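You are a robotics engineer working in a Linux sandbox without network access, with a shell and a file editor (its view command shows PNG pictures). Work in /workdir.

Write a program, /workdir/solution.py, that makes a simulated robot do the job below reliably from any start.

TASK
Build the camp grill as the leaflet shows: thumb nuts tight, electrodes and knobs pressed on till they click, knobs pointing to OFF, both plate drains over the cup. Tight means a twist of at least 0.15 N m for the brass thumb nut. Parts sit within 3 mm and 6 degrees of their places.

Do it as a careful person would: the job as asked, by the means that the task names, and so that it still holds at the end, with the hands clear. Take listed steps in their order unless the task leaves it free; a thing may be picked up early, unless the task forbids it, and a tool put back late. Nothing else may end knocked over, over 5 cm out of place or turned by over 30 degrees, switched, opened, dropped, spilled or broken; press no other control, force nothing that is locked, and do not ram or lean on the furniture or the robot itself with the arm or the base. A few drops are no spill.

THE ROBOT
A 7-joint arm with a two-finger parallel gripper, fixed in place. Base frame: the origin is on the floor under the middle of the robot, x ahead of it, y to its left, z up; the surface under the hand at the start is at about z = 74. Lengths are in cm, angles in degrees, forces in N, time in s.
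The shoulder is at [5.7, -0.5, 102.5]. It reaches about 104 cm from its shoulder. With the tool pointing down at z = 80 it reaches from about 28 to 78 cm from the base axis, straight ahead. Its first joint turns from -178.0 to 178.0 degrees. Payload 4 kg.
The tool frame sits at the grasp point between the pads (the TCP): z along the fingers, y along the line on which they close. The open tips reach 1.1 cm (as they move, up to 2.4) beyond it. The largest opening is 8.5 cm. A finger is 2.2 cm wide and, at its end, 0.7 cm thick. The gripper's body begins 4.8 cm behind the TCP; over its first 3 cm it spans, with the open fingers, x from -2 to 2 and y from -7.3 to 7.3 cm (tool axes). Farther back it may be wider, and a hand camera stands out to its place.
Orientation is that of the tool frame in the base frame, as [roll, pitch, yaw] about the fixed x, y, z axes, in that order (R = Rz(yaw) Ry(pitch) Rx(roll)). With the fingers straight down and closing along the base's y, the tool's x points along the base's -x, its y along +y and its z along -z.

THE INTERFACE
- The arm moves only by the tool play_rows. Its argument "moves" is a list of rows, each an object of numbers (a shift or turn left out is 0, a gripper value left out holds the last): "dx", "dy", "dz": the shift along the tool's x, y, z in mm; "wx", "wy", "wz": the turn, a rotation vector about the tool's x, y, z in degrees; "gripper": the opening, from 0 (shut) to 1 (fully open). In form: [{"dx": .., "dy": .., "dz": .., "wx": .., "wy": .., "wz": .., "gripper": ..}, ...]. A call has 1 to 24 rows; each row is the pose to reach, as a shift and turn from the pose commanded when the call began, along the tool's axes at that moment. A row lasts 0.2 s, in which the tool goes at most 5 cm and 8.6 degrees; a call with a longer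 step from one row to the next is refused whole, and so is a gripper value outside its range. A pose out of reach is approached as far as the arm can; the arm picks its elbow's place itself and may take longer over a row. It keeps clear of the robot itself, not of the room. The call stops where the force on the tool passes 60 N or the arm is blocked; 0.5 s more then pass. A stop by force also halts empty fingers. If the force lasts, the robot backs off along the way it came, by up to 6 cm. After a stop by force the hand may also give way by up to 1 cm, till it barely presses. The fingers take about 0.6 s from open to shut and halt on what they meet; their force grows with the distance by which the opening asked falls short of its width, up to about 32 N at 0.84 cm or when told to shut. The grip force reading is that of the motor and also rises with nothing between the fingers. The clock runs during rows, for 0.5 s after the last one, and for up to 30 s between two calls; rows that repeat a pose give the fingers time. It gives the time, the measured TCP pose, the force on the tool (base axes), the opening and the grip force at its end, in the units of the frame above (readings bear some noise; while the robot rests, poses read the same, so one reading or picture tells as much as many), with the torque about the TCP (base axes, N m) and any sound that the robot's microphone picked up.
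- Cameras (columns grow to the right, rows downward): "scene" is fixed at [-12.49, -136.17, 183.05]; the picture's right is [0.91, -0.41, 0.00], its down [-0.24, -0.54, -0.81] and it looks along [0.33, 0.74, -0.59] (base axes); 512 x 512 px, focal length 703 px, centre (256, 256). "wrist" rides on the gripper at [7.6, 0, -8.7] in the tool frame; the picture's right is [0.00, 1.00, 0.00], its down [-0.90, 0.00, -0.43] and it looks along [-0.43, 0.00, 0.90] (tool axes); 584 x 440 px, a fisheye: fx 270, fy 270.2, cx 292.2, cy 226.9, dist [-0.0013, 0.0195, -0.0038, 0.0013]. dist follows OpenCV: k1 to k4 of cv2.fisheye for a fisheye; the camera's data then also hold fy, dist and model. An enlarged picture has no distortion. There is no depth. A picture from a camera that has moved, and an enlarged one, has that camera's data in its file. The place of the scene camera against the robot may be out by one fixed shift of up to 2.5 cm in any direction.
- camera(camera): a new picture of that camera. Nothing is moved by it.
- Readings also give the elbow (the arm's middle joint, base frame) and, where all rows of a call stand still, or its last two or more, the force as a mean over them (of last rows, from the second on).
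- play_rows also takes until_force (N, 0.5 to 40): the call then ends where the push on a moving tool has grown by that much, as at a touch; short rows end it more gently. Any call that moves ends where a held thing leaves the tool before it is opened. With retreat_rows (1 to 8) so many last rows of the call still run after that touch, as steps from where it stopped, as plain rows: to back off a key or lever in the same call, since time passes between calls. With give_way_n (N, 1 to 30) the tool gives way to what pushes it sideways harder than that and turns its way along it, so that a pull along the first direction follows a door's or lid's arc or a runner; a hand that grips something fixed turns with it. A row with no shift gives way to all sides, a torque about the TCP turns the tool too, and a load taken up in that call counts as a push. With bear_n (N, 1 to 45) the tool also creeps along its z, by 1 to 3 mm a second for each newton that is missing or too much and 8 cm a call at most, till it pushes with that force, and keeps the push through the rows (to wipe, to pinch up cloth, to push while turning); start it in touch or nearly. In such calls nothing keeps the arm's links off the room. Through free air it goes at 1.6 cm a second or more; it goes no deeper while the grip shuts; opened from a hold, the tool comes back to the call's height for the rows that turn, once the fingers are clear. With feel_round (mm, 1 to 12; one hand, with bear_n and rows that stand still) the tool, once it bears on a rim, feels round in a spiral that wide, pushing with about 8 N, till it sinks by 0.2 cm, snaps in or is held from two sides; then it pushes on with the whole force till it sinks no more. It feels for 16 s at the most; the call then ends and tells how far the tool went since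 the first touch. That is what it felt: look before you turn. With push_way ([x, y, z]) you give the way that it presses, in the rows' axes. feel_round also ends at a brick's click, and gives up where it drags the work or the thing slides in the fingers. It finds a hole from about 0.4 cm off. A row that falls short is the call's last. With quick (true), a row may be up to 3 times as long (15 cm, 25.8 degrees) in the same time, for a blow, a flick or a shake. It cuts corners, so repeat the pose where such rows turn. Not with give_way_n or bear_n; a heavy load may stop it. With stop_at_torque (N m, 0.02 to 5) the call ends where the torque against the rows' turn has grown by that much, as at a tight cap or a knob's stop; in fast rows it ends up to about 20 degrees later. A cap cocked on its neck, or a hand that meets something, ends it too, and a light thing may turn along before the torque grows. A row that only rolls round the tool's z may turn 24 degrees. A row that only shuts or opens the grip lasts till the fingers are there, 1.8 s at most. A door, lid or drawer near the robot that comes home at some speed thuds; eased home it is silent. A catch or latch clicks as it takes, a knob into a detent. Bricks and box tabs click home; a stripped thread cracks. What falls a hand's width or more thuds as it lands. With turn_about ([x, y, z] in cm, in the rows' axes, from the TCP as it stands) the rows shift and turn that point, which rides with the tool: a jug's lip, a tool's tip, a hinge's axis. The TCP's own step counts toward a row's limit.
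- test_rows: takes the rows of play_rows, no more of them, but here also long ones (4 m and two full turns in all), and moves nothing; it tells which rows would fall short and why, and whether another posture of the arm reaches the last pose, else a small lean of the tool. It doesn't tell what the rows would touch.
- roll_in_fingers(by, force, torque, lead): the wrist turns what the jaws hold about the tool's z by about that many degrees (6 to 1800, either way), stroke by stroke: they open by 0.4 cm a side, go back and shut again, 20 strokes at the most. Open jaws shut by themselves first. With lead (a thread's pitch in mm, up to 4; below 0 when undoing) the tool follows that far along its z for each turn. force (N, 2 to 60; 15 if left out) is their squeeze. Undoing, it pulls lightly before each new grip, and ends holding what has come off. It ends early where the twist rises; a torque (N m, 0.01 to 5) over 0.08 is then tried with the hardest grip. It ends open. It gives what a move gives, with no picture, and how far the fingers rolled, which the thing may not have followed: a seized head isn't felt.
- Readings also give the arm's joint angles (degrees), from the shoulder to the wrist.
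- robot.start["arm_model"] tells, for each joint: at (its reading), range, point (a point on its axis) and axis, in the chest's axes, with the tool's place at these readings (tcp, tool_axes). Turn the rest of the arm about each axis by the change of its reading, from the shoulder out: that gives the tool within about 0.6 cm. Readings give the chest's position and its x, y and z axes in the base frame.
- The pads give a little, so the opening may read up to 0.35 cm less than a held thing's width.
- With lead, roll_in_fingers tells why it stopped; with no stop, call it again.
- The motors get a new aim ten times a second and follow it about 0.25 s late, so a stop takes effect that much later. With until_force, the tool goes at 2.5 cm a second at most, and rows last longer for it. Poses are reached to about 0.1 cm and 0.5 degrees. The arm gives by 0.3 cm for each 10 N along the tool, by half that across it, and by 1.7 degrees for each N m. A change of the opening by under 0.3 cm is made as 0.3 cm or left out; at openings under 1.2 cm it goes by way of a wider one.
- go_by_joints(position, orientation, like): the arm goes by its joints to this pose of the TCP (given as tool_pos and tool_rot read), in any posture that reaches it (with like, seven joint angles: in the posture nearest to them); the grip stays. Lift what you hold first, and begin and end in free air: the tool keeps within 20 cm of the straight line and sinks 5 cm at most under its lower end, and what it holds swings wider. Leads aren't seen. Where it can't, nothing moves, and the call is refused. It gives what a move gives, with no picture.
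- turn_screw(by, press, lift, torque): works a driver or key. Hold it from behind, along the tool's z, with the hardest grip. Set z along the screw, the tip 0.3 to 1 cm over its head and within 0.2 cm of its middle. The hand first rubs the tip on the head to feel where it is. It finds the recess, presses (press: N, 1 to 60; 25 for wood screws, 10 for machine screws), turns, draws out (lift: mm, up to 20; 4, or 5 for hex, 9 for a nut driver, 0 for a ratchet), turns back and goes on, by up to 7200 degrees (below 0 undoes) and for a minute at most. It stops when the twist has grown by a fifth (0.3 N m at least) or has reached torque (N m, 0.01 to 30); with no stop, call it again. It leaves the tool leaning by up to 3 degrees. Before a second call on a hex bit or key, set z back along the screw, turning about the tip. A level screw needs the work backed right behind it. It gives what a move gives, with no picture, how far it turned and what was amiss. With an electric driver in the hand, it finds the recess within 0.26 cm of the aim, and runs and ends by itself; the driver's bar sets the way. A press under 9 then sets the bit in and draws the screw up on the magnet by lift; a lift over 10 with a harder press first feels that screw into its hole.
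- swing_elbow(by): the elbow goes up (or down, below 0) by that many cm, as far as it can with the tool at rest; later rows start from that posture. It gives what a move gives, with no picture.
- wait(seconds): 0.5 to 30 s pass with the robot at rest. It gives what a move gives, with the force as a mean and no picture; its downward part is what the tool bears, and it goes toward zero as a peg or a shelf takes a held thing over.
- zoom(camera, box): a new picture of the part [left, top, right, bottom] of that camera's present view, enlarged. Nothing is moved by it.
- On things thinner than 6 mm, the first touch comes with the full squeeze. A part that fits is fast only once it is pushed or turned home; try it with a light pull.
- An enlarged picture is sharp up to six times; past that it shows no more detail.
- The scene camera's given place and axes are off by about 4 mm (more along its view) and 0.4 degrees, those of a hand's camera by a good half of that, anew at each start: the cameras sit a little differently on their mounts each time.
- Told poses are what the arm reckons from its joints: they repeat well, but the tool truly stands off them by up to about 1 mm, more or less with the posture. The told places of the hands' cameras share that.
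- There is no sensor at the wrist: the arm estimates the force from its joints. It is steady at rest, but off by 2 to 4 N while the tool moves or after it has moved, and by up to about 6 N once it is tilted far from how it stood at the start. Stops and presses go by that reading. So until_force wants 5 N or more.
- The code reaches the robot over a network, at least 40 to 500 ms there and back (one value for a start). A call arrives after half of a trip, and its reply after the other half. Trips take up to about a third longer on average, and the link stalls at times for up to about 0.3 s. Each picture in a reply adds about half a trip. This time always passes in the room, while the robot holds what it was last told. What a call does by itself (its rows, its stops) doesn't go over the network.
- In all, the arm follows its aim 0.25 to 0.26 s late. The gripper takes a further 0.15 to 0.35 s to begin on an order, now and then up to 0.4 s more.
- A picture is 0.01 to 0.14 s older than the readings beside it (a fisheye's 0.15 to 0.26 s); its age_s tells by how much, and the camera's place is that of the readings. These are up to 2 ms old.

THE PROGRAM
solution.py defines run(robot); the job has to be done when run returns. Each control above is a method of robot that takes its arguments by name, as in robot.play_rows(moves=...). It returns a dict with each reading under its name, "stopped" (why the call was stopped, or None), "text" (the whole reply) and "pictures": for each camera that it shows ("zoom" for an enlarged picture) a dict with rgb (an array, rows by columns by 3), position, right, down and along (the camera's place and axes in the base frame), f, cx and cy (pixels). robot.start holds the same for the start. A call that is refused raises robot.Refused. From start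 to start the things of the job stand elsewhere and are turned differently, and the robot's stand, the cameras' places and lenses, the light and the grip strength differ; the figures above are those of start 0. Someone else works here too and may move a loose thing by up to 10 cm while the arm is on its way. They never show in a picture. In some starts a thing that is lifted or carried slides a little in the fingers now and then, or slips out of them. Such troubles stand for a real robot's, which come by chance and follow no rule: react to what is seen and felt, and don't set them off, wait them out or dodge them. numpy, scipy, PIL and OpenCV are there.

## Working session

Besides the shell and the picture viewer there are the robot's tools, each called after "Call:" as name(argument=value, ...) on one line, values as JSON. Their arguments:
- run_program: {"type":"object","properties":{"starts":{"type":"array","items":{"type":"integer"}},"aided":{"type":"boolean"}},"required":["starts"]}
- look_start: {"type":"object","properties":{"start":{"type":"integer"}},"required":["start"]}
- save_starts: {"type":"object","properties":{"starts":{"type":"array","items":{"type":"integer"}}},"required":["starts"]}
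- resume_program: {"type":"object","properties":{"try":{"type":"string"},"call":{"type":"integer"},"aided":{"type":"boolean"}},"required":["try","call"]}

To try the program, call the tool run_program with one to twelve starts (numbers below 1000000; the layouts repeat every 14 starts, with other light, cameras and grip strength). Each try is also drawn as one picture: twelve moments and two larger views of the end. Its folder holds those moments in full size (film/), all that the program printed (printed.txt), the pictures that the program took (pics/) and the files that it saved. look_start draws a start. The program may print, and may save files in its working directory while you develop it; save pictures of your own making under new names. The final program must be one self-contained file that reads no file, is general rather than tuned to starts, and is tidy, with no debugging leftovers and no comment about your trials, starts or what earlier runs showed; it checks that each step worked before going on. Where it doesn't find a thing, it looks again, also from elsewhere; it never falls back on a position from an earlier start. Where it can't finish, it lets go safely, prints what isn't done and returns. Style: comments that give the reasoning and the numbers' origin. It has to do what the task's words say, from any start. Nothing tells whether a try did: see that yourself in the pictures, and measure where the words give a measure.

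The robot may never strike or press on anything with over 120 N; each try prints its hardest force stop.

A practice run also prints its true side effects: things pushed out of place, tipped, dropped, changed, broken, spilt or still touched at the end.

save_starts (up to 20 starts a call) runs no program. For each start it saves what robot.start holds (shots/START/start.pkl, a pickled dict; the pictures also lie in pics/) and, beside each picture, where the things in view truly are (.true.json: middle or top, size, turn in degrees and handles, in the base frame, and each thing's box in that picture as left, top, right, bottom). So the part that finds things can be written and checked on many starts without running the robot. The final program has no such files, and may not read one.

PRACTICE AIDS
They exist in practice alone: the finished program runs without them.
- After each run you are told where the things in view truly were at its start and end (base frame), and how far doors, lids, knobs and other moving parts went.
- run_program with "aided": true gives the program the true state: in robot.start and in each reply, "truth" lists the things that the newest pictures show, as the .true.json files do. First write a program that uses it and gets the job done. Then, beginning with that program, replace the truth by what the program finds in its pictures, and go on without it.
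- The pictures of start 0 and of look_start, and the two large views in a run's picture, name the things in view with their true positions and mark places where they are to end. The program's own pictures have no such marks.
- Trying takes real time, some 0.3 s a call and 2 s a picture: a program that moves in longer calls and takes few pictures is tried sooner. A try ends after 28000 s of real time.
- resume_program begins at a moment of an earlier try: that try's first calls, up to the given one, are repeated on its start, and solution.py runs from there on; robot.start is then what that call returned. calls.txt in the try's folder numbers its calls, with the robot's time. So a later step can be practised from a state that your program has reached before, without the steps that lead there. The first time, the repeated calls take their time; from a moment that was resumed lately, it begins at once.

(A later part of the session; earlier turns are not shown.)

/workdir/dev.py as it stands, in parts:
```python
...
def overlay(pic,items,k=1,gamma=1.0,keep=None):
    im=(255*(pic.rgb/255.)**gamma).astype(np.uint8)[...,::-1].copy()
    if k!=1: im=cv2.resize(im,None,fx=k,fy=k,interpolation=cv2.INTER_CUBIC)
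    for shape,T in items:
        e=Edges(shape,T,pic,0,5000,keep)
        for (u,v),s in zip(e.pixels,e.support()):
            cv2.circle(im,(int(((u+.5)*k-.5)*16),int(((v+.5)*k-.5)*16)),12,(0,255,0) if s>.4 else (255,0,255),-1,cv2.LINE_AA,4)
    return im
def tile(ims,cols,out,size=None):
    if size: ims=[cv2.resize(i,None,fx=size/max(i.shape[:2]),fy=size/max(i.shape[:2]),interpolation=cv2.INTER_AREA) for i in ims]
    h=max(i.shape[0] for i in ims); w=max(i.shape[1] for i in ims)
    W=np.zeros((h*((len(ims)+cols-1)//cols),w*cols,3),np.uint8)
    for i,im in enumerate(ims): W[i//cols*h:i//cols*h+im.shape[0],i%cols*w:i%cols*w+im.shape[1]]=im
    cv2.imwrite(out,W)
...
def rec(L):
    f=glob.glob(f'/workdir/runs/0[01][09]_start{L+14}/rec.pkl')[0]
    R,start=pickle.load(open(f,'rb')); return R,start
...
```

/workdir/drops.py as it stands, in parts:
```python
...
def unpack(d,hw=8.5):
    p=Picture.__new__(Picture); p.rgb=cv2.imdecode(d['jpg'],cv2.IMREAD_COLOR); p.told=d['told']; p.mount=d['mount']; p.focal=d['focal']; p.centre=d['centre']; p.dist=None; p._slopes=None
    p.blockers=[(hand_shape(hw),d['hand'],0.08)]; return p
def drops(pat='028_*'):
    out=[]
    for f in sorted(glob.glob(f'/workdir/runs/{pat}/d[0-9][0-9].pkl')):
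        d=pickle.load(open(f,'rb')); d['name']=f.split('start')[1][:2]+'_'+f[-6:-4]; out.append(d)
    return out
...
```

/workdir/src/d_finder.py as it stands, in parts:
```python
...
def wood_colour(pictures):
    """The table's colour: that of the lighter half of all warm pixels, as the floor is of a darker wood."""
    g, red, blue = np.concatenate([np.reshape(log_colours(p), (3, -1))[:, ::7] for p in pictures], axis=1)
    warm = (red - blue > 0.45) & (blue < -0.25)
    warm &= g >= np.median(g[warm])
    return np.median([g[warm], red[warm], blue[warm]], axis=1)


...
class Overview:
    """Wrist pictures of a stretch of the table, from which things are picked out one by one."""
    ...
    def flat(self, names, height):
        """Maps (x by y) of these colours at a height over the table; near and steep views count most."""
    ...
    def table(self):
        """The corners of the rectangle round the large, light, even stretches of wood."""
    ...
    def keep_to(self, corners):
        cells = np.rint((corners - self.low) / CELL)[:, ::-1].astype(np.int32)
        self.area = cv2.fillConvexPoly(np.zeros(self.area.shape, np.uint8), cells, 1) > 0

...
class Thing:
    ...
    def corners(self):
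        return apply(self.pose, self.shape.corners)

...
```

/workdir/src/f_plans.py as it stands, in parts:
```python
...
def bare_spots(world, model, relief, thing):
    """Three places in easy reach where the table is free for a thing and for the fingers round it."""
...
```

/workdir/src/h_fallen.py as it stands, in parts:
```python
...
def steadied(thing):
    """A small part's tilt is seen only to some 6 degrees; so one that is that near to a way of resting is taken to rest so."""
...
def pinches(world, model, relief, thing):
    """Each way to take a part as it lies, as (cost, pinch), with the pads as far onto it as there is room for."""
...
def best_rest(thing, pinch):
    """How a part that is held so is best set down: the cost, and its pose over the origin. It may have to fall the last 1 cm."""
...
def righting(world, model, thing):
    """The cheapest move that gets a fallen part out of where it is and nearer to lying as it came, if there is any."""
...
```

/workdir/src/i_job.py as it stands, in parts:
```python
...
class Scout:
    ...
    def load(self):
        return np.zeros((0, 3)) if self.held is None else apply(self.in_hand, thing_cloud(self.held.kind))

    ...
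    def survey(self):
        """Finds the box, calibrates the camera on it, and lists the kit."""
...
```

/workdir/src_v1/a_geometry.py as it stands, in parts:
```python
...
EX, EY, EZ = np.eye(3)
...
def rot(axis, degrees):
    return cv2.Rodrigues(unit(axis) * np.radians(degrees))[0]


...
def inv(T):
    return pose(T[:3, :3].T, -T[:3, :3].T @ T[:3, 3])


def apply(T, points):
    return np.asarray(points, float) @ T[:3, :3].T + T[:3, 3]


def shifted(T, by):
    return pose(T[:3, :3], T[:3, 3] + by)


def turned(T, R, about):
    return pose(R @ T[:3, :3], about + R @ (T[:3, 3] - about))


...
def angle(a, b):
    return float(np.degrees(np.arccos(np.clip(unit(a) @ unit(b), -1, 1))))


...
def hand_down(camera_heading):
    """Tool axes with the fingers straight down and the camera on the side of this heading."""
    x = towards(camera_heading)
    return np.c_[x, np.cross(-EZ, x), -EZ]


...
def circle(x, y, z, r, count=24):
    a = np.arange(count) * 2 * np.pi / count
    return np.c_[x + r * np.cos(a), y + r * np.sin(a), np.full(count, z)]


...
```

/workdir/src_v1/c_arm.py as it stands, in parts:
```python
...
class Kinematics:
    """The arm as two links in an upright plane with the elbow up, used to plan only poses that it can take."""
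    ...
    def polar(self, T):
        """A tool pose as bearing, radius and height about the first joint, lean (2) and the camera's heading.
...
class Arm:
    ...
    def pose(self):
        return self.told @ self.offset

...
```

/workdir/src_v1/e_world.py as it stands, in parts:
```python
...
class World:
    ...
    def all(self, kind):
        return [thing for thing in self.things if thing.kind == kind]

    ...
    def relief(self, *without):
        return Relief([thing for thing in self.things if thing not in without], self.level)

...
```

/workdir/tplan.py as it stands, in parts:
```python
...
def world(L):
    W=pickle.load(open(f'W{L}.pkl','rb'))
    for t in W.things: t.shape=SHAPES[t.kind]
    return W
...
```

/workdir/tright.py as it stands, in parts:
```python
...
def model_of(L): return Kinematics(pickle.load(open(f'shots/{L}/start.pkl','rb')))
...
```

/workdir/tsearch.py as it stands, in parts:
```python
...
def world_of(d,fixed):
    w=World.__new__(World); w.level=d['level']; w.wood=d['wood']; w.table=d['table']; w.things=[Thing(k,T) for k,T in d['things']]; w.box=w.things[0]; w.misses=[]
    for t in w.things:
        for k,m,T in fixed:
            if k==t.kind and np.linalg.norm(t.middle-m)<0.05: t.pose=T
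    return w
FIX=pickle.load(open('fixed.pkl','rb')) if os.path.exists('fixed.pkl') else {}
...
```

```bash
cd /workdir && cat drops.py tsearch.py tright.py dev.py edit.py; cat tfind.py tplan.py; ls; ls runs | tail -30
```

```text
from dev import *
def unpack(d,hw=8.5):
    p=Picture.__new__(Picture); p.rgb=cv2.imdecode(d['jpg'],cv2.IMREAD_COLOR); p.told=d['told']; p.mount=d['mount']; p.focal=d['focal']; p.centre=d['centre']; p.dist=None; p._slopes=None
    p.blockers=[(hand_shape(hw),d['hand'],0.08)]; return p
def drops(pat='028_*'):
    out=[]
    for f in sorted(glob.glob(f'/workdir/runs/{pat}/d[0-9][0-9].pkl')):
        d=pickle.load(open(f,'rb')); d['name']=f.split('start')[1][:2]+'_'+f[-6:-4]; out.append(d)
    return out
if __name__=='__main__':
    D=[d for d in drops() if 'close' in d]
    for k in range(2):
        ims=[]
        for d in D[k*24:(k+1)*24]:
            p=unpack(d['close'][1]); im=overlay(p,[],gamma=.7); cv2.putText(im,d['name']+' '+d['kind'],(5,30),0,1,(0,255,255),2); ims.append(im)
        tile(ims,6,f'pics/dr{k}.jpg',300)
    print(len(D), p.rgb.shape)
from drops import *
import time
def world_of(d,fixed):
    w=World.__new__(World); w.level=d['level']; w.wood=d['wood']; w.table=d['table']; w.things=[Thing(k,T) for k,T in d['things']]; w.box=w.things[0]; w.misses=[]
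    for t in w.things:
        for k,m,T in fixed:
            if k==t.kind and np.linalg.norm(t.middle-m)<0.05: t.pose=T
    return w
FIX=pickle.load(open('fixed.pkl','rb')) if os.path.exists('fixed.pkl') else {}
if __name__=='__main__':
    mode=sys.argv[1]; names=sys.argv[2:]; ims=[]
    for d in drops():
        if 'close' not in d or (names and not any(n in d['name']+d['kind'] for n in names)): continue
        w=world_of(d,list(FIX.values())); pics=[unpack(p) for p in d[mode]]; t0=time.time(); kind=d['kind']
        f=search(kind,pics,w,d['spot'] if mode=='wide' else d['true']+[.4,-.3,0],15 if mode=='wide' else 1.5)
        tr=[t for t in d['truth'] if np.allclose(t['centre'],d['true'])][0]
        def same(t): return abs(angle(t.pose[:3,2],EZ)-tr['tilt'])<9 and np.linalg.norm(t.middle-d['true'])<.7
        good=[o for o,t in f if same(t)]; bad=[(o,t) for o,t in f if not same(t)]
        print(d['name'],kind[:6].ljust(6),'%2d'%(time.time()-t0),'%.2f'%max(good,default=-1),*(['%.2f d%.1f t%.0f/%d'%(o,np.linalg.norm(t.middle-d['true']),angle(t.pose[:3,2],EZ),tr['tilt']) for o,t in bad[:1]]),'' if f and same(f[0][1]) else 'XXX',flush=True)
        im=overlay(pics[1],[(SHAPES[kind],f[0][1].pose)] if f else [],gamma=.7)
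        if f:
            m=Traces(pics[1],w,kind).found; im[m]//=2; im[m,2]=255
            if mode=='close' and same(f[0][1]): FIX[d['name']]=(kind,d['true'],f[0][1].pose)
        cv2.putText(im,d['name'],(5,30),0,1,(0,255,255),2); ims.append(im)
    if mode=='close': pickle.dump(FIX,open('fixed.pkl','wb'))
    tile(ims,min(len(ims),3 if len(ims)<7 else 6),f'pics/s_{mode}.jpg',584 if len(ims)<7 else 300)
from tsearch import *
def model_of(L): return Kinematics(pickle.load(open(f'shots/{L}/start.pkl','rb')))
def full_world(d):
    L=int(d['name'][:2])%14; W=pickle.load(open(f'W{L}.pkl','rb')); return W
if __name__=='__main__':
  names=sys.argv[1:]
  for d in drops():
    if d['name'] not in FIX or (names and not any(n in d['name']+d['kind'] for n in names)): continue
    L=int(d['name'][:2])%14; m=model_of(L); w=world_of(d,list(FIX.values())); kind=d['kind']
    w.things=[t for t in w.things if not any(k==t.kind and np.allclose(T,t.pose) for k,_,T in FIX.values())]
    W=pickle.load(open(f'W{L}.pkl','rb')); w.bare=(W[0] if isinstance(W,tuple) else W).bare
    if kind in GUARDS:
        if np.linalg.norm((d['true']-w.box.middle)[:2])<14: continue
        w.things=[t for t in w.things if t.kind in ('box','leaflet','rack','block','cradle')+GUARDS]+[Thing(k,w.box.pose@T) for k,T in STEPS['plates draining over the cup']]
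    th=Thing(kind,FIX[d['name']][2]); th.fallen=True; w.things.append(th); goal=w.box.pose@[T for pl in STEPS.values() for k,T in pl if k==kind][0]
    out=[]; t0=time.time()
    for i in range(5):
        th.pose=steadied(th) if kind in RESTS else th.pose
        c,mv=plan(w,m,th,goal); out.append('t%.0f'%angle(th.pose[:3,2],EZ))
        if mv: out.append('plan%d(%.0f)'%(len(mv),c)); break
        c,mv=righting(w,m,th)
        if not mv: out.append('NONE'); break
        a,b=mv.start@mv.grasp.pose,mv.end@mv.grasp.pose
        low=apply(mv.end,th.shape.corners)[:,2].min()-w.level
        out.append('[c%.0f w%.1f %.0f/%.0f>%.0f/%.0f fall%.1f]'%(c,mv.grasp.width,angle(a[:3,2],-EZ),abs(angle(a[:3,1],EZ)-90),angle(b[:3,2],-EZ),abs(angle(b[:3,1],EZ)-90),low))
        th.pose=mv.end
        if kind not in GUARDS:
            for axis,tilt,play,_ in RESTS[kind]:
                own=th.pose[:3,:3]@axis
                if abs(angle(own,EZ)-tilt)<play: th.pose=turned(th.pose,rot(np.cross(own,EZ),angle(own,EZ)-tilt),th.middle); break
            th.pose=shifted(th.pose,(w.level-th.corners[:,2].min())*EZ)
    print(d['name'],kind[:6],'%.0fs'%(time.time()-t0),*out,flush=True)
import json, sys, os, glob, pickle
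sys.path.insert(0,'/workdir/src')
for _f in sorted(glob.glob('/workdir/src/[a-y]_*.py')): exec(compile(open(_f).read(),_f,'exec'))
np.set_printoptions(precision=3,suppress=True,linewidth=170)
def load(path,mount=None):
    path=path[:-4] if path.endswith('.png') else path
    p=json.load(open(path+'.json')); p['rgb']=cv2.imread(path+'.png')[...,::-1].copy(); return Picture(p,mount)
def zooms(run,mount=None): return {int(f.split('/')[-1].split('_')[0]):load(f,mount) for f in sorted(glob.glob(f'/workdir/runs/{run}/pics/*zoom.png'))}
def overlay(pic,items,k=1,gamma=1.0,keep=None):
    im=(255*(pic.rgb/255.)**gamma).astype(np.uint8)[...,::-1].copy()
    if k!=1: im=cv2.resize(im,None,fx=k,fy=k,interpolation=cv2.INTER_CUBIC)
    for shape,T in items:
        e=Edges(shape,T,pic,0,5000,keep)
        for (u,v),s in zip(e.pixels,e.support()):
            cv2.circle(im,(int(((u+.5)*k-.5)*16),int(((v+.5)*k-.5)*16)),12,(0,255,0) if s>.4 else (255,0,255),-1,cv2.LINE_AA,4)
    return im
def tile(ims,cols,out,size=None):
    if size: ims=[cv2.resize(i,None,fx=size/max(i.shape[:2]),fy=size/max(i.shape[:2]),interpolation=cv2.INTER_AREA) for i in ims]
    h=max(i.shape[0] for i in ims); w=max(i.shape[1] for i in ims)
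    W=np.zeros((h*((len(ims)+cols-1)//cols),w*cols,3),np.uint8)
    for i,im in enumerate(ims): W[i//cols*h:i//cols*h+im.shape[0],i%cols*w:i%cols*w+im.shape[1]]=im
    cv2.imwrite(out,W)
def fit_params(build,params,T,pics,free,freedom,cal=None,rounds=6,reach=0.35,sig=0.2,verbose=True,pic_slack=0.0):
    """params dict; free names; freedom rows for the pose; cal: sigma vector(6) for the mount or None"""
    params=dict(params); freedom=np.asarray(freedom,float).reshape(-1,6); mount=pics[0].mount.copy()
    n=len(free); m=len(freedom); c=0 if cal is None else 6
    spread=np.r_[np.full(n,sig),np.ones(m),cal if c else []]; so_far=np.zeros(len(spread))
    for it in range(rounds):
        S=build(params); D=[(build({**params,k:params[k]+0.01},S.counts).points-S.points)/0.01 for k in free]
        pivot=apply(T,S.middle)
        found=[Edges(S,T,p,reach,1500) for p in pics]; found=[e for e in found if len(e.index)]
        Js=[]
        for e in found:
            J=[np.array([((d[e.index]@T[:3,:3].T)*e.pull).sum(1) for d in D]).reshape(n,len(e.index)).T, e.motion(pivot)@freedom.T]
            if c:
                C=e.picture.pose; M=-e.motion(C[:3,3]); J.append(np.c_[M[:,:3]@C[:3,:3],M[:,3:]@C[:3,:3]])
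            Js.append(np.concatenate(J,1))
        w=max(1.3,reach*found[0].scale*0.6*0.6**it)
        step,cov=settle(found,Js,spread,0*spread,so_far*0.3,(w,w,w*.8,w*.8,max(1.2,w*.7)))
        so_far+=step
        for k,s in zip(free,step): params[k]+=s
        T=moved(T,step[n:n+m]@freedom,pivot)
        if c:
            mount=mount@moved(np.eye(4),step[-6:],np.zeros(3))
            for p in pics: p.mount=mount
        if verbose: print(it,round(w,1),round(support(found),3),end=' | ')
    sd=np.sqrt(np.diag(cov))
    if verbose:
        print(); print(', '.join(f'{k}={params[k]:.3f}({s:.3f})' for k,s in zip(free,sd)))
        print('pose',T[:3,3],heading(T[:3,0]),rotvec(T),'mount',mount[:3,3],rotvec(mount))
    return params,T,mount
def rec(L):
    f=glob.glob(f'/workdir/runs/0[01][09]_start{L+14}/rec.pkl')[0]
    R,start=pickle.load(open(f,'rb')); return R,start
def survey(L):
    R,start=rec(L); pics=[]
    for r in R:
        if r[0]=='survey':
            p=Picture(r[1]); p.blockers=[(hand_shape(8.5),r[2],.15)]; pics.append(p)
    return pics,start
def sub(p,*pairs):
    s=open(p).read()
    for a,b in pairs:
        assert s.count(a)==1,(p,a,s.count(a))
        s=s.replace(a,b)
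    open(p,'w').write(s)
def between(p,a,b,new):
    s=open(p).read(); i=s.index(a); j=s.index(b,i+1) if b else len(s)
    open(p,'w').write(s[:i]+new+s[j:])
from dev import *
import time,dev
SC=[]
dev.log=lambda *a:SC.append(f'{a[1][:3]} {a[4]:.2f}' if a[0]=='found' else 'CR '+str([(x[0].round(0).tolist(),round(x[1],2)) for x in a[1]]))
N={'box':'green fire box','flat plate':'flat','ribbed plate':'ribbed','tent':'tent','knob':'knob','burner':'burner','cup':'cup','side guard':'side wind','back guard':'back wind','nut':'nut','electrode':'electrode'}
PER={'tent':180,'cup':180,'side guard':180,'back guard':180,'nut':60}
for L in map(int,sys.argv[1:]):
    pics,start=survey(L); t0=time.time(); cal=pickle.load(open('cal14.pkl','rb'))[L]; SC.clear()
    for p in pics: p.mount=cal[1]
    wood=wood_colour(pics); O=Overview(pics,(-40,-100),(120,110),cal[0][2,3],wood)
    s=recognise(O,'box',1)[0][0]
    W=World(Thing('box',cal[0]),wood,O); W.take_stock(O); print(L,f'box {s:.2f}',*SC,end=' ')
    for th in W.things:
        tr=[t for t in start['truth'] if N.get(th.kind,'zz') in t['name']]
        if not tr: continue
        k=th.kind
        t=min(tr,key=lambda t:np.linalg.norm(th.pose[:2,3]-t['centre'][:2])); d=np.linalg.norm(th.pose[:2,3]-t['centre'][:2])
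        y=heading(th.pose[:3,2 if k=='electrode' else 0]); dy=wrap(y+180*(k=='electrode')-t['yaw'],PER.get(th.kind,360))
        if (d>.7 or abs(dy)>12) and not (k=='knob' and d>3): print(f'[{th.kind} {d:.1f} {dy:.0f}]',end='')
    print([k for k in KIT if W.lacks(k)],round(time.time()-t0,1))
    for t in W.things: t.shape=None
    pickle.dump(W,open(f'W{L}.pkl','wb'))
from dev import *
import time
def world(L):
    W=pickle.load(open(f'W{L}.pkl','rb'))
    for t in W.things: t.shape=SHAPES[t.kind]
    return W
if __name__=='__main__':
  for L in map(int,sys.argv[1:]):
    R,start=rec(L); K=Kinematics(start); W=world(L); t0=time.time(); B=W.box.pose; print(L,end=' ')
    for name,places in STEPS.items():
        places=list(places)
        if 'guards' in name:
            gs=W.loose(GUARDS); rack=W.all('rack')[0]
            if pair_up(W,K,places)[-1][0]>=99:
                try:
                    m=nearer_place(W,K,rack,gs); D=m.end@inv(m.start); print('RACK',(m.end-m.start)[:2,3],round(heading(D[:3,0])),end=' ')
                    for t in gs+[rack]: t.pose=D@t.pose
                except Trouble as e: print('[',e,']',end='')
        while places:
            ps=pair_up(W,K,places); _,t,i=ps[-1] if 'flat plate' in dict(places) and ps[-1][0]<99 else ps[0]; c,ch=plan(W,K,t,B@places[i][1])
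            print(f'{t.kind[:3]} {c:.0f}:'+'>'.join(str(GRASPS[t.kind].index(m.grasp)) for m in ch) if ch else f'[{t.kind} FAIL here={len(holds(K,W.relief(t),t.kind,t.pose))}]',end=' ')
            t.pose=B@places.pop(i)[1]; t.placed=True
    print(round(time.time()-t0),flush=True)
W0.pkl
W1.pkl
W10.pkl
W11.pkl
W12.pkl
W13.pkl
W2.pkl
W3.pkl
W4.pkl
W5.pkl
W6.pkl
W7.pkl
W8.pkl
W9.pkl
__pycache__
base.py
box_fit.pkl
build.py
cal14.pkl
dev.py
drops.py
edit.py
fixed.pkl
harness.py
mbox.py
mont.py
mparts.py
o1.txt
o2.txt
old_kin.py
pics
probe1.py
probe2.py
probe3.py
probe4.py
probe5.py
probe6.py
probe_drop.py
probe_part.py
runs
shots
solution.py
src
src_v1
start0
t.py
t2.py
tfake.py
tfind.py
tmap.py
tplan.py
tri.py
tright.py
tsearch.py
view.py
world0.pkl
world1.pkl
world10.pkl
world11.pkl
world12.pkl
world13.pkl
world2.pkl
world3.pkl
world4.pkl
world5.pkl
world6.pkl
world7.pkl
world8.pkl
world9.pkl
016_start2
017_start2
018_start2
019_start0
019_start1
019_start3
019_start4
019_start5
019_start6
019_start7
019_start8
020_start2
021_start28
022_start28
022_start30
023_start28
024_start28
024_start30
025_start29
025_start31
026_start32
026_start33
027_start34
027_start35
027_start36
027_start37
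028_start14
028_start16
028_start19
028_start21
```

```bash
cd /workdir && (timeout 550 python3 tright.py 14_ 16_ > o1.txt 2>&1 & timeout 550 python3 tright.py 19_ 21_ > o2.txt 2>&1; wait); cat o1.txt o2.txt
```

```text
14_02 burner 4s t154 [c18 w1.8 8/2>60/0 fall-0.0] t90 plan1(13)
14_03 burner 18s t83 [c15 w1.8 23/7>35/0 fall-0.0] t90 [c7 w1.8 30/0>51/17 fall-0.0] t0 plan1(8)
14_04 knob 1s t90 NONE
14_05 knob 1s t135 NONE
14_08 cup 2s t90 [c17 w5.6 15/0>15/0 fall-0.0] t90 [c6 w5.6 22/0>60/0 fall-0.0] t0 plan1(9)
14_12 side g 0s t90 NONE
14_13 flat p 0s t44 plan1(16)
16_00 nut 0s t0 plan1(6)
16_02 burner 2s t11 [c3 w1.8 1/1>11/11 fall0.1] t0 plan1(8)
16_03 burner 0s t28 plan1(11)
16_05 knob 3s t90 [c15 w2.8 7/0>0/0 fall0.1] t90 [c5 w3.8 60/1>12/0 fall0.2] t0 plan1(7)
16_06 tent 1s t26 NONE
16_08 cup 1s t91 [c12 w5.6 31/22>60/0 fall0.1] t0 plan1(7)
16_10 side g 0s t115 NONE
16_11 side g 0s t79 plan1(25)
16_12 flat p 0s t20 plan1(8)
19_00 nut 1s t90 [c13 w2.3 53/2>38/0 fall-0.0] t0 plan1(6)
19_01 nut 3s t90 [c17 w2.3 21/20>8/0 fall-0.0] t90 [c12 w2.3 0/0>0/0 fall-0.0] t90 [c12 w2.3 0/0>0/0 fall-0.0] t90 [c12 w2.3 0/0>0/0 fall-0.0] t90 [c12 w2.3 0/0>0/0 fall-0.0]
19_02 burner 12s t147 [c32 w1.8 15/3>15/0 fall-0.0] t150 [c21 w1.8 37/0>52/0 fall-0.0] t90 [c14 w1.8 37/0>38/0 fall-0.0] t90 [c13 w1.8 23/0>22/0 fall-0.0] t90 [c13 w1.8 23/0>22/0 fall-0.0]
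19_03 burner 4s t33 [c4 w1.8 8/3>28/29 fall-0.0] t0 plan1(15)
19_05 knob 0s t0 plan2(16)
19_06 tent 9s t157 [c30 w0.2 37/23>60/0 fall-0.0] t90 [c14 w4.8 30/0>30/0 fall-0.0] t90 [c13 w4.8 30/0>30/0 fall-0.0] t90 [c13 w4.8 30/0>30/0 fall-0.0] t90 [c13 w4.8 30/0>30/0 fall-0.0]
19_07 tent 0s t33 plan1(7)
19_08 cup 0s t0 plan1(10)
19_09 electr 2s t90 [c5 w1.3 0/0>0/0 fall0.0] t90 plan2(18)
19_10 electr 1s t90 plan2(19)
19_12 side g 0s t86 [c9 w8.0 4/4>6/0 fall9.4] t90 plan1(15)
19_13 flat p 0s t30 plan1(9)
21_00 nut 1s t90 [c18 w2.0 22/0>0/0 fall0.1] t90 [c7 w2.3 39/12>53/0 fall0.1] t0 plan1(6)
21_01 nut 1s t0 [c4 w2.3 0/0>0/0 fall0.1] t0 plan1(6)
21_02 burner 0s t25 plan1(9)
21_03 burner 14s t81 [c17 w1.8 15/1>45/0 fall0.1] t90 [c7 w1.8 30/0>51/17 fall0.1] t0 plan1(6)
21_04 knob 1s t57 [c10 w3.8 14/12>41/0 fall0.1] t0 plan1(9)
21_06 tent 2s t34 NONE
21_07 tent 6s t157 [c24 w0.2 37/23>60/0 fall0.1] t90 [c10 w4.8 7/0>60/0 fall0.1] t0 plan1(6)
21_09 electr 1s t90 plan2(22)
21_13 flat p 0s t0 plan1(6)
```

```bash
cd /workdir && cat > t.py <<'E'
from tright import *
def setup(name):
    d=[d for d in drops() if d['name']==name][0]
    L=int(d['name'][:2])%14; m=model_of(L); w=world_of(d,list(FIX.values())); kind=d['kind']
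    w.things=[t for t in w.things if not any(k==t.kind and np.allclose(T,t.pose) for k,_,T in FIX.values())]
    W=pickle.load(open(f'W{L}.pkl','rb')); w.bare=(W[0] if isinstance(W,tuple) else W).bare
    th=Thing(kind,FIX[d['name']][2]); th.fallen=True; w.things.append(th)
    return d,m,w,th
if __name__=='__main__':
  for name,n in (('19_01',1),('19_02',3),('19_06',1)):
    d,m,w,th=setup(name)
    for i in range(n):
        th.pose=steadied(th); c,mv=righting(w,m,th); th.pose=mv.end
        for axis,tilt,play,_ in RESTS[th.kind]:
            own=th.pose[:3,:3]@axis
            if abs(angle(own,EZ)-tilt)<play: th.pose=turned(th.pose,rot(np.cross(own,EZ),angle(own,EZ)-tilt),th.middle); break
        th.pose=shifted(th.pose,(w.level-th.corners[:,2].min())*EZ)
    print(name,th.pose[:3,:3].round(2).tolist(),m.polar(pose(hand_down(0),th.middle))[:2])
    P=pinches(w,m,w.relief(th),th); print(len(P))
    R=[(best_rest(th,p)[0],c,p) for c,p in P]
    for r,c,p in sorted(R,key=lambda x:x[0])[:6]: print(round(r,1),round(c,1),p.width,m.polar(th.pose@p.pose).round(0),p.pose[:3,3])
E
python3 t.py
```

```text
19_01 [[0.0, 1.0, 0.0], [-0.0, -0.0, -1.0], [-1.0, 0.0, 0.0]] [85.905 56.155]
40
12.0 0.0 2.27 [86. 56. 77.  0.  0.  4.] [-1.531  0.     1.35 ]
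12.0 1.3 2.0 [ 86.  56.  77.   0.   0. -86.] [-1.542  0.     1.   ]
12.0 1.3 2.0 [86. 56. 77.  0.  0. 94.] [-1.542  0.     1.   ]
12.0 1.5 2.0 [ 86.  56.  77.   7.   1. -86.] [-1.529  0.201  1.   ]
12.0 1.5 2.0 [ 86.  56.  77.  -7.  -1. -86.] [-1.529 -0.201  1.   ]
12.0 1.6 2.0 [86. 56. 77. -7. -1. 94.] [-1.529 -0.201  1.   ]
19_02 [[-0.17, -0.0, 0.98], [0.98, 0.0, 0.17], [-0.0, 1.0, 0.0]] [ 1.44  80.035]
362
12.2 0.8 1.8 [  1.  79.  82.  -1. -22.  -1.] [ 0.103  0.531 -0.584]
12.2 0.9 1.8 [  1.  79.  82.   3. -22.   9.] [ 0.     0.531 -0.593]
12.2 1.0 1.8 [  2.  79.  82.  -4. -22. -12.] [ 0.203  0.531 -0.557]
12.2 1.4 1.8 [  1.  79.  82.   7. -21.  19.] [-0.103  0.531 -0.584]
12.2 2.3 1.8 [  1.  80.  82.  11. -20.  29.] [-0.203  0.531 -0.557]
12.2 2.5 1.8 [  2.  79.  82.  -8. -21. -22.] [ 0.354  0.808 -0.613]
19_06 [[-0.87, -0.0, 0.5], [0.5, -0.0, 0.87], [-0.0, 1.0, 0.0]] [ 7.503 76.666]
144
12.1 8.5 0.2 [ 8. 74. 81. 12. -9. 52.] [ 2.31   2.131 -0.689]
12.1 8.8 0.2 [   8.   74.   81.   12.   -9. -128.] [ 2.31   2.131 -0.689]
12.1 9.1 0.2 [ 8. 74. 79. 12. -9. 52.] [ 2.31   0.131 -0.689]
12.1 9.4 0.2 [   8.   74.   79.   12.   -9. -128.] [ 2.31   0.131 -0.689]
12.1 9.7 0.2 [ 8. 74. 77. 12. -9. 52.] [ 2.31  -1.669 -0.689]
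12.1 10.0 0.2 [ 8. 74. 83. 12. -9. 52.] [ 2.31   4.131 -0.689]
```

```bash
cd /workdir && cat > t2.py <<'E'
from t import *
ims=[]
for name in ('14_04','14_05','16_06','21_06','14_12','16_10'):
    d,m,w,th=setup(name); p=unpack(d['close'][1]); im=overlay(p,[(th.shape,th.pose)],gamma=.7); cv2.putText(im,name,(5,30),0,1,(0,255,255),2); ims.append(im)
    print(name,apply(inv(w.box.pose),th.middle),m.polar(pose(hand_down(0),th.middle))[:2])
tile(ims,3,'pics/none.jpg',500)
E
python3 t2.py
```

```text
14_04 [-2.418  4.612  3.863] [10.128 42.129]
14_05 [13.288  1.353  3.632] [-12.25   39.112]
16_06 [10.375  3.441  4.306] [-1.088 45.939]
21_06 [19.334  6.272  3.429] [-20.963  50.214]
14_12 [ 7.819 17.446  0.175] [-2.974 54.385]
16_10 [-35.919   7.306   2.372] [44.185 65.387]
```

View /workdir/pics/none.jpg

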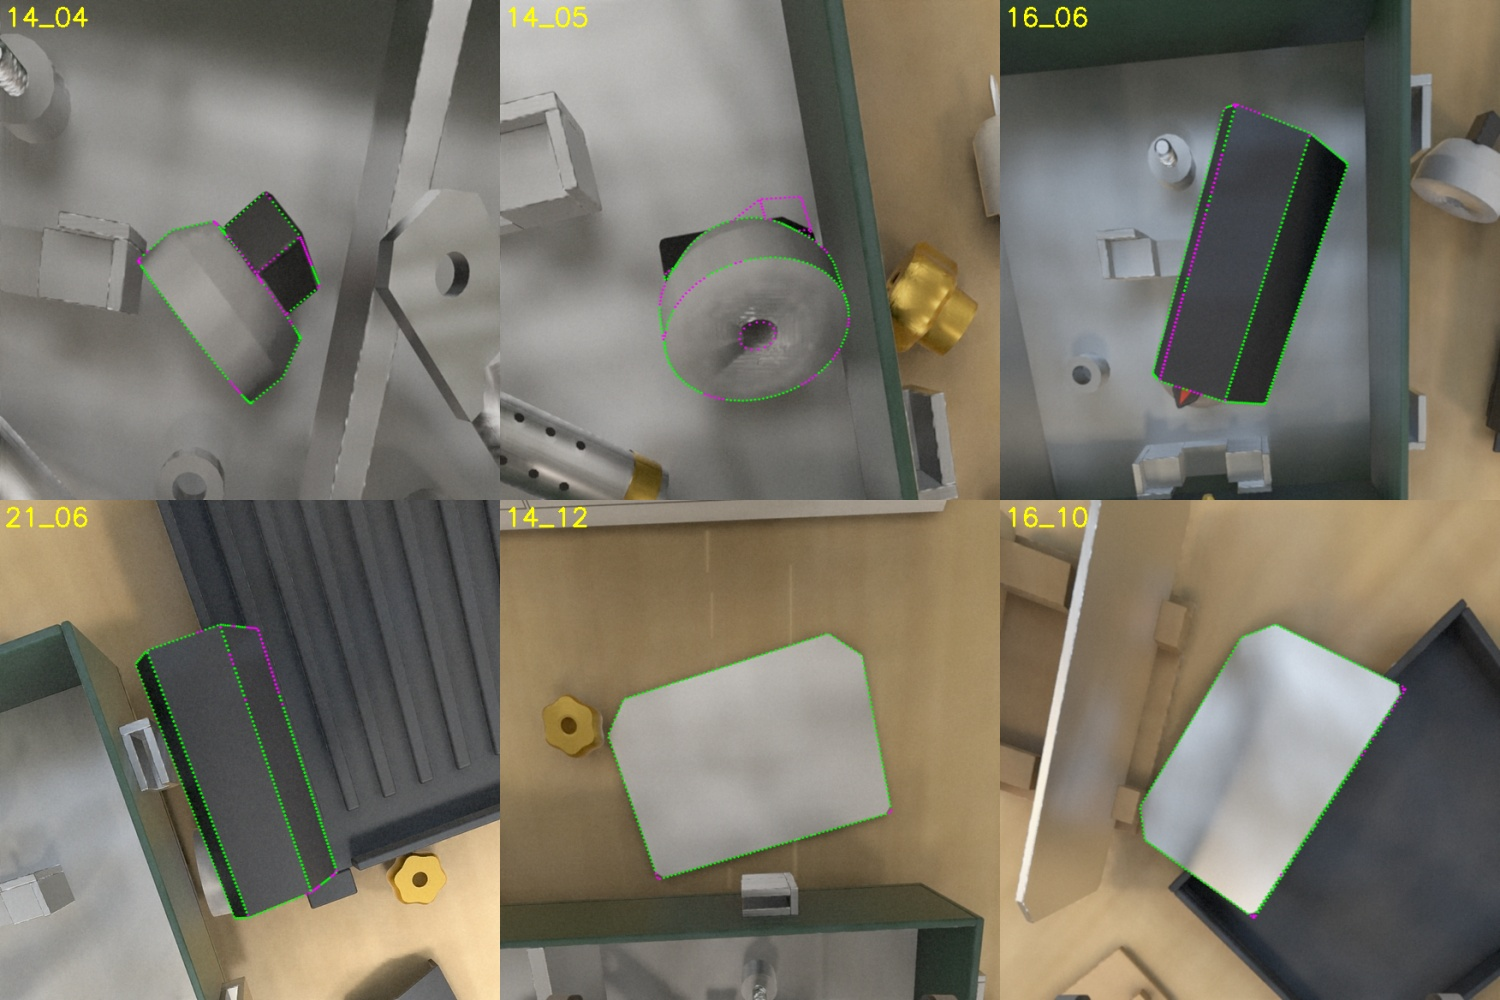

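```bash
cd /workdir && (python3 tfind.py 0 1 2 3 4 5 6 > o1.txt 2>&1 & python3 tfind.py 7 8 9 10 11 12 13 > o2.txt 2>&1; wait); cat o1.txt o2.txt | sed -E 's/(lea|fla|rib|ful|ten|kno|bur|cup|blo|nut|ele) //g' | cut -c1-220
cat > t2.py <<'E'
from tplan import *
ims=[]
for L in range(14):
    R,start=rec(L); K=Kinematics(start); W=world(L); rel=W.relief(); out=[]
    for kind in ('nut','knob','tent','burner'):
        out.append([int(np.linalg.norm((s-K.column)[:2])) for s in bare_spots(W,K,rel,W.all(kind)[0])])
    print(L,out)
    m=rel.maps[0.0]-W.level; im=cv2.applyColorMap((m*25).clip(0,255).astype(np.uint8),cv2.COLORMAP_JET)
    for s in W.bare: cv2.circle(im,tuple(((s[:2]-rel.LOW)/rel.CELL).astype(int)[::-1].tolist()),3,(255,255,255),-1)
    cv2.polylines(im,[((W.table-rel.LOW)/rel.CELL).astype(np.int32)[:,::-1].copy()],True,(0,255,0),2)
    for r in (40,70): cv2.circle(im,tuple(((K.column[:2]-rel.LOW)/rel.CELL).astype(int)[::-1].tolist()),int(r/rel.CELL),(0,255,255),2)
    ims.append(im[150:850,100:1100][::-1,::-1].copy())
tile(ims,4,'pics/maps.jpg',450)
E
python3 t2.py
```

```text
0 box 0.42 0.63 0.55 0.40 0.18 0.57 0.54 0.43 0.37 0.34 0.32 0.22 0.53 0.36 0.29 0.28 0.25 [] 24.5
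1 box 0.50 0.53 0.65 0.54 0.27 0.66 0.57 0.39 0.22 0.35 0.31 0.28 0.56 0.45 0.38 0.15 0.11 [] 23.6
2 box 0.45 0.59 0.59 0.56 0.30 0.66 0.61 0.44 0.40 0.41 0.35 0.19 0.46 0.38 0.33 0.23 0.10 [] 23.0
3 box 0.43 0.58 0.65 0.64 0.22 0.75 0.53 0.56 0.41 0.50 0.45 0.29 0.66 0.47 0.43 0.22 0.20 [] 23.1
4 box 0.43 0.60 0.56 0.46 0.15 0.65 0.61 0.51 0.46 0.44 0.42 0.22 0.59 0.43 0.40 0.31 0.12 [] 23.8
5 box 0.53 0.55 0.48 0.46 0.26 0.61 0.59 0.41 0.35 0.40 0.39 0.27 0.51 0.44 0.42 0.26 0.16 [] 23.2
6 box 0.48 0.53 0.58 0.55 0.32 0.68 0.64 0.37 0.35 0.37 0.36 0.25 0.46 0.44 0.41 0.23 0.20 [] 39.1
7 box 0.43 0.57 0.60 0.59 0.22 0.64 0.57 0.43 0.36 0.46 0.34 0.27 0.52 0.47 0.42 0.22 0.14 [] 22.8
8 box 0.42 0.54 0.56 0.52 0.26 0.63 0.60 0.42 0.28 0.35 0.33 0.20 0.43 0.34 0.33 0.26 0.18 [] 24.2
9 box 0.51 0.54 0.62 0.60 0.13 0.66 0.62 0.47 0.36 0.47 0.44 0.23 0.49 0.45 0.41 0.26 0.17 [back guard 1.2 -1][side guard 1.0 -1][side guard 1.0 -1][electrode 1.4 -178][] 25.3
10 box 0.35 0.57 0.51 0.40 0.14 0.57 0.57 0.37 0.22 0.33 0.30 0.24 0.43 0.34 0.25 0.17 0.09 [burner 0.7 5][0.1 -14][] 22.9
11 box 0.48 0.58 0.65 0.43 0.15 0.56 0.49 0.34 0.34 0.40 0.37 0.15 0.57 0.35 0.30 0.27 0.26 [] 23.4
12 box 0.39 0.52 0.60 0.56 0.18 0.63 0.49 0.46 0.37 0.47 0.43 0.24 0.49 0.41 0.37 0.24 0.17 [] 23.1
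13 box 0.45 0.58 0.55 0.34 0.21 0.64 0.50 0.39 0.38 0.34 0.33 0.34 0.44 0.43 0.36 0.10 0.08 [0.3 -25][] 21.8
0 [[56, 54, 50], [56, 54, 50], [55, 45, 69], [56, 70, 77]]
1 [[64, 78, 79], [64, 78, 79], [67, 80, 82], [67, 81, 85]]
2 [[55, 63, 62], [55, 63, 62], [56, 67, 71], [70, 75, 82]]
3 [[55, 56, 60], [56, 55, 60], [55, 60, 63], [58, 62, 67]]
4 [[56, 53, 55], [56, 55, 50], [56, 50, 62], [56, 50, 71]]
5 [[56, 65, 74], [56, 71, 74], [76, 78, 86], [78, 85, 80]]
6 [[60, 65, 64], [60, 56, 65], [60, 46, 79], [61, 45, 73]]
7 [[58, 62, 67], [58, 62, 64], [61, 69, 74], [61, 72, 77]]
8 [[58, 64, 55], [58, 67, 55], [61, 55, 63], [56, 65, 63]]
9 [[63, 62, 56], [62, 63, 56], [63, 68, 73], [70, 84, 85]]
10 [[62, 67, 66], [62, 68, 67], [65, 62, 70], [62, 71, 66]]
11 [[56, 60, 60], [56, 60, 60], [64, 72, 75], [77, 80, 84]]
12 [[56, 56, 60], [56, 56, 48], [56, 60, 66], [56, 61, 68]]
13 [[68, 55, 52], [55, 68, 52], [56, 70, 79], [56, 73, 80]]
```

View /workdir/pics/maps.jpg

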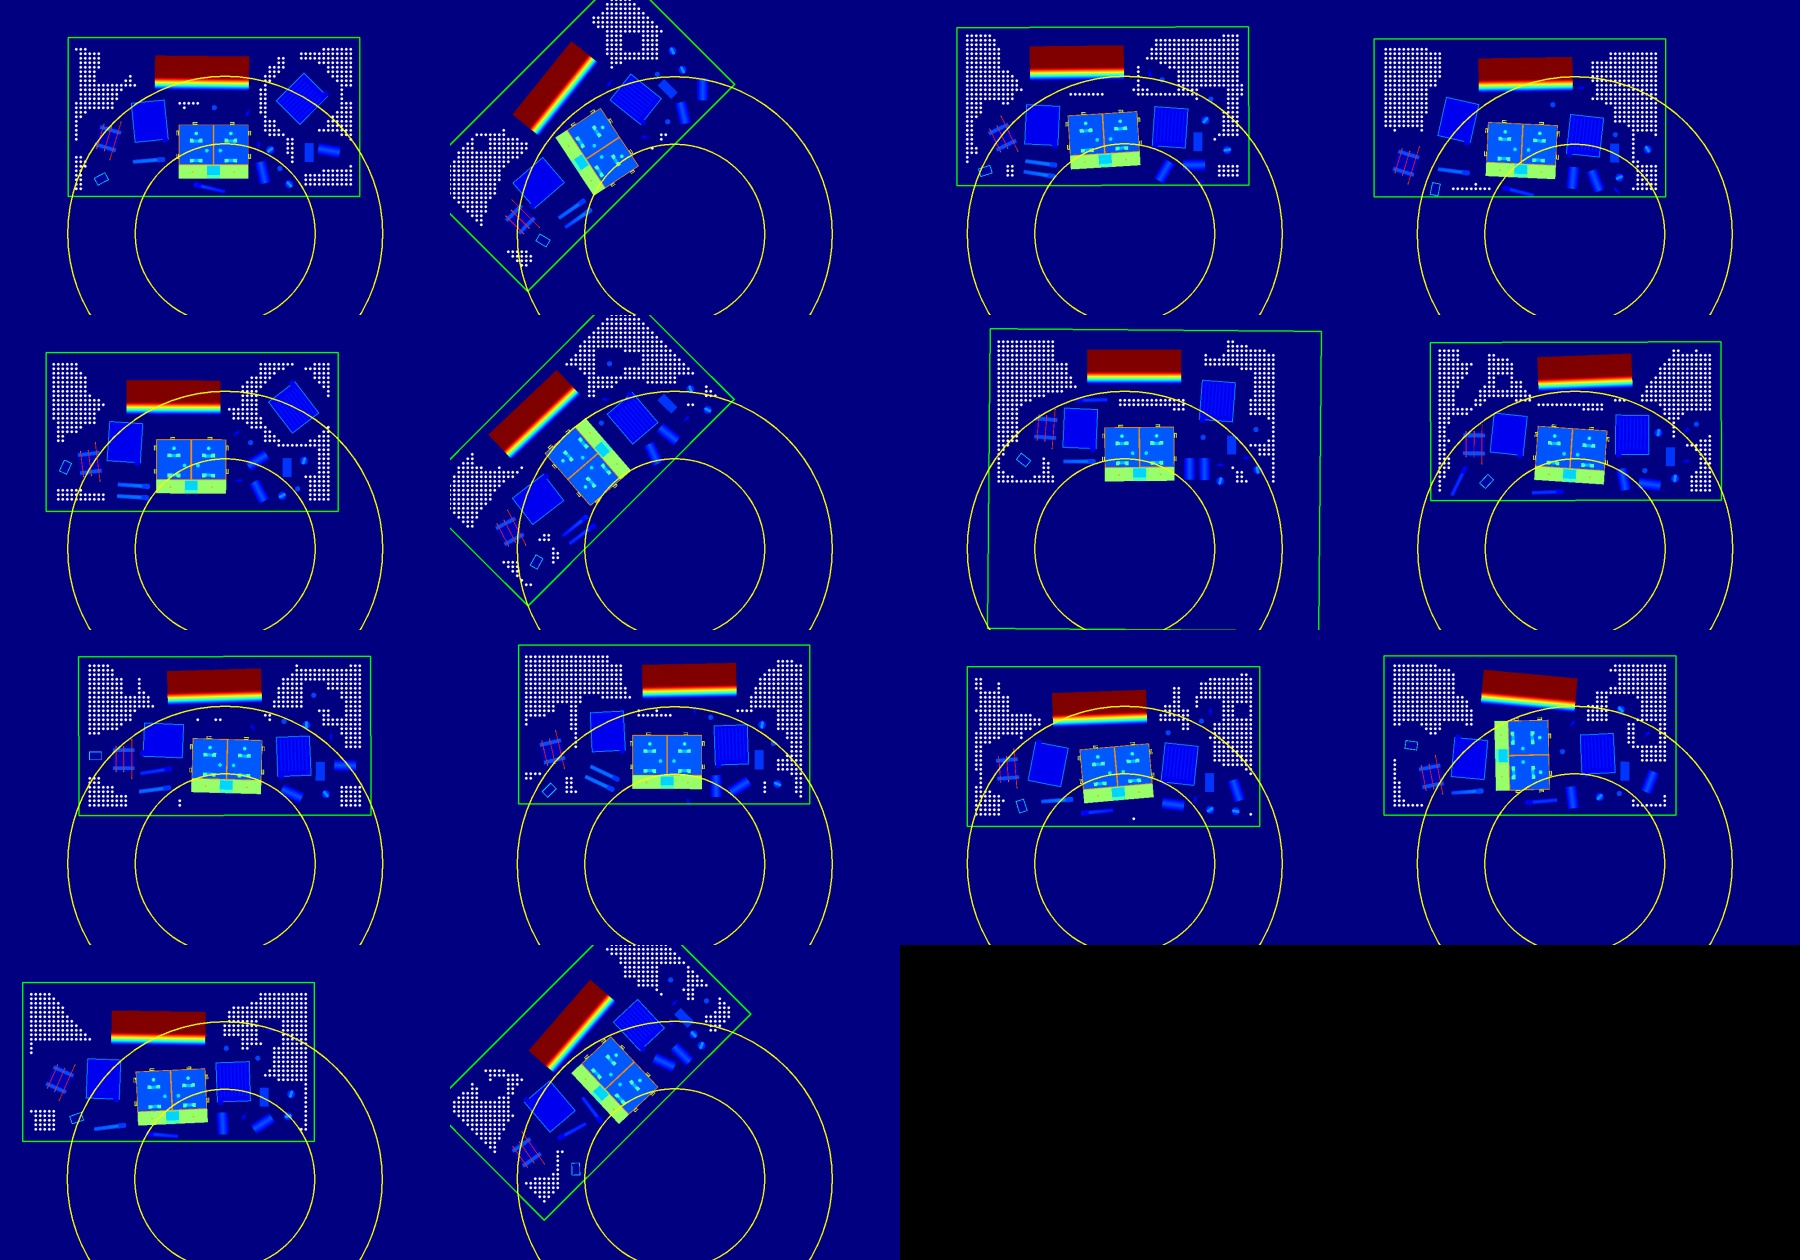

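```bash
cd /workdir && cat > t2.py <<'E'
from tplan import *
for L in range(14):
    R,start=rec(L)
    print(L,[(round(t['centre'][2]-73.95,2)) for t in start['truth'] if 'burner' in t['name']], sorted({t['name'][:22] for t in start['truth']}) if L==0 else '')
E
python3 t2.py
```

```text
0 [0.95, 1.55] ['back wind guard', 'brass thumb nut', 'burner tube', 'drip cup', 'flat cooking plate', 'green fire box', 'grey gas knob', 'heat tent', 'ribbed cooking plate', 'side wind guard', 'spark electrode']
1 [1.55, 1.55] 
2 [1.55, 1.55] 
3 [1.55, 0.95] 
4 [1.55, 1.55] 
5 [1.55, 1.55] 
6 [0.95, 1.55] 
7 [0.95, 0.95] 
8 [0.95, 1.55] 
9 [1.55, 1.55] 
10 [0.95, 1.55] 
11 [0.95, 1.55] 
12 [1.55, 0.95] 
13 [0.95, 0.95] 
```

```bash
cd /workdir && cat > t2.py <<'E'
from tplan import *
ims=[]
for L in (1,5,7,13):
    pics,start=survey(L); cal=pickle.load(open('cal14.pkl','rb'))[L]
    for p in pics: p.mount=cal[1]
    wood=wood_colour(pics); O=Overview(pics,(-40,-100),(120,110),cal[0][2,3],wood); O.keep_to(O.table())
    maps=O.flat(['wood','brightness'],0)
    step = cv2.morphologyEx(cv2.blur(maps['brightness'], (3, 3)), cv2.MORPH_GRADIENT, np.ones((5, 5)))
    b=maps['brightness']; im=cv2.cvtColor((np.exp(b)*1.1).clip(0,255).astype(np.uint8),cv2.COLOR_GRAY2BGR)
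    m=((maps['wood'] > 0.7) & (step < 0.11)).astype(np.uint8)
    for k,c in ((11,(0,200,255)),(25,(0,0,255))):
        for i,j in 8*np.argwhere(cv2.erode(m,np.ones((k,k)))[::8,::8]): cv2.circle(im,(int(j),int(i)),2,c,-1)
    ims.append(im[::-1,::-1].copy())
tile(ims,2,'pics/maps.jpg',840)
E
python3 t2.py
```

```text
(no output)
```

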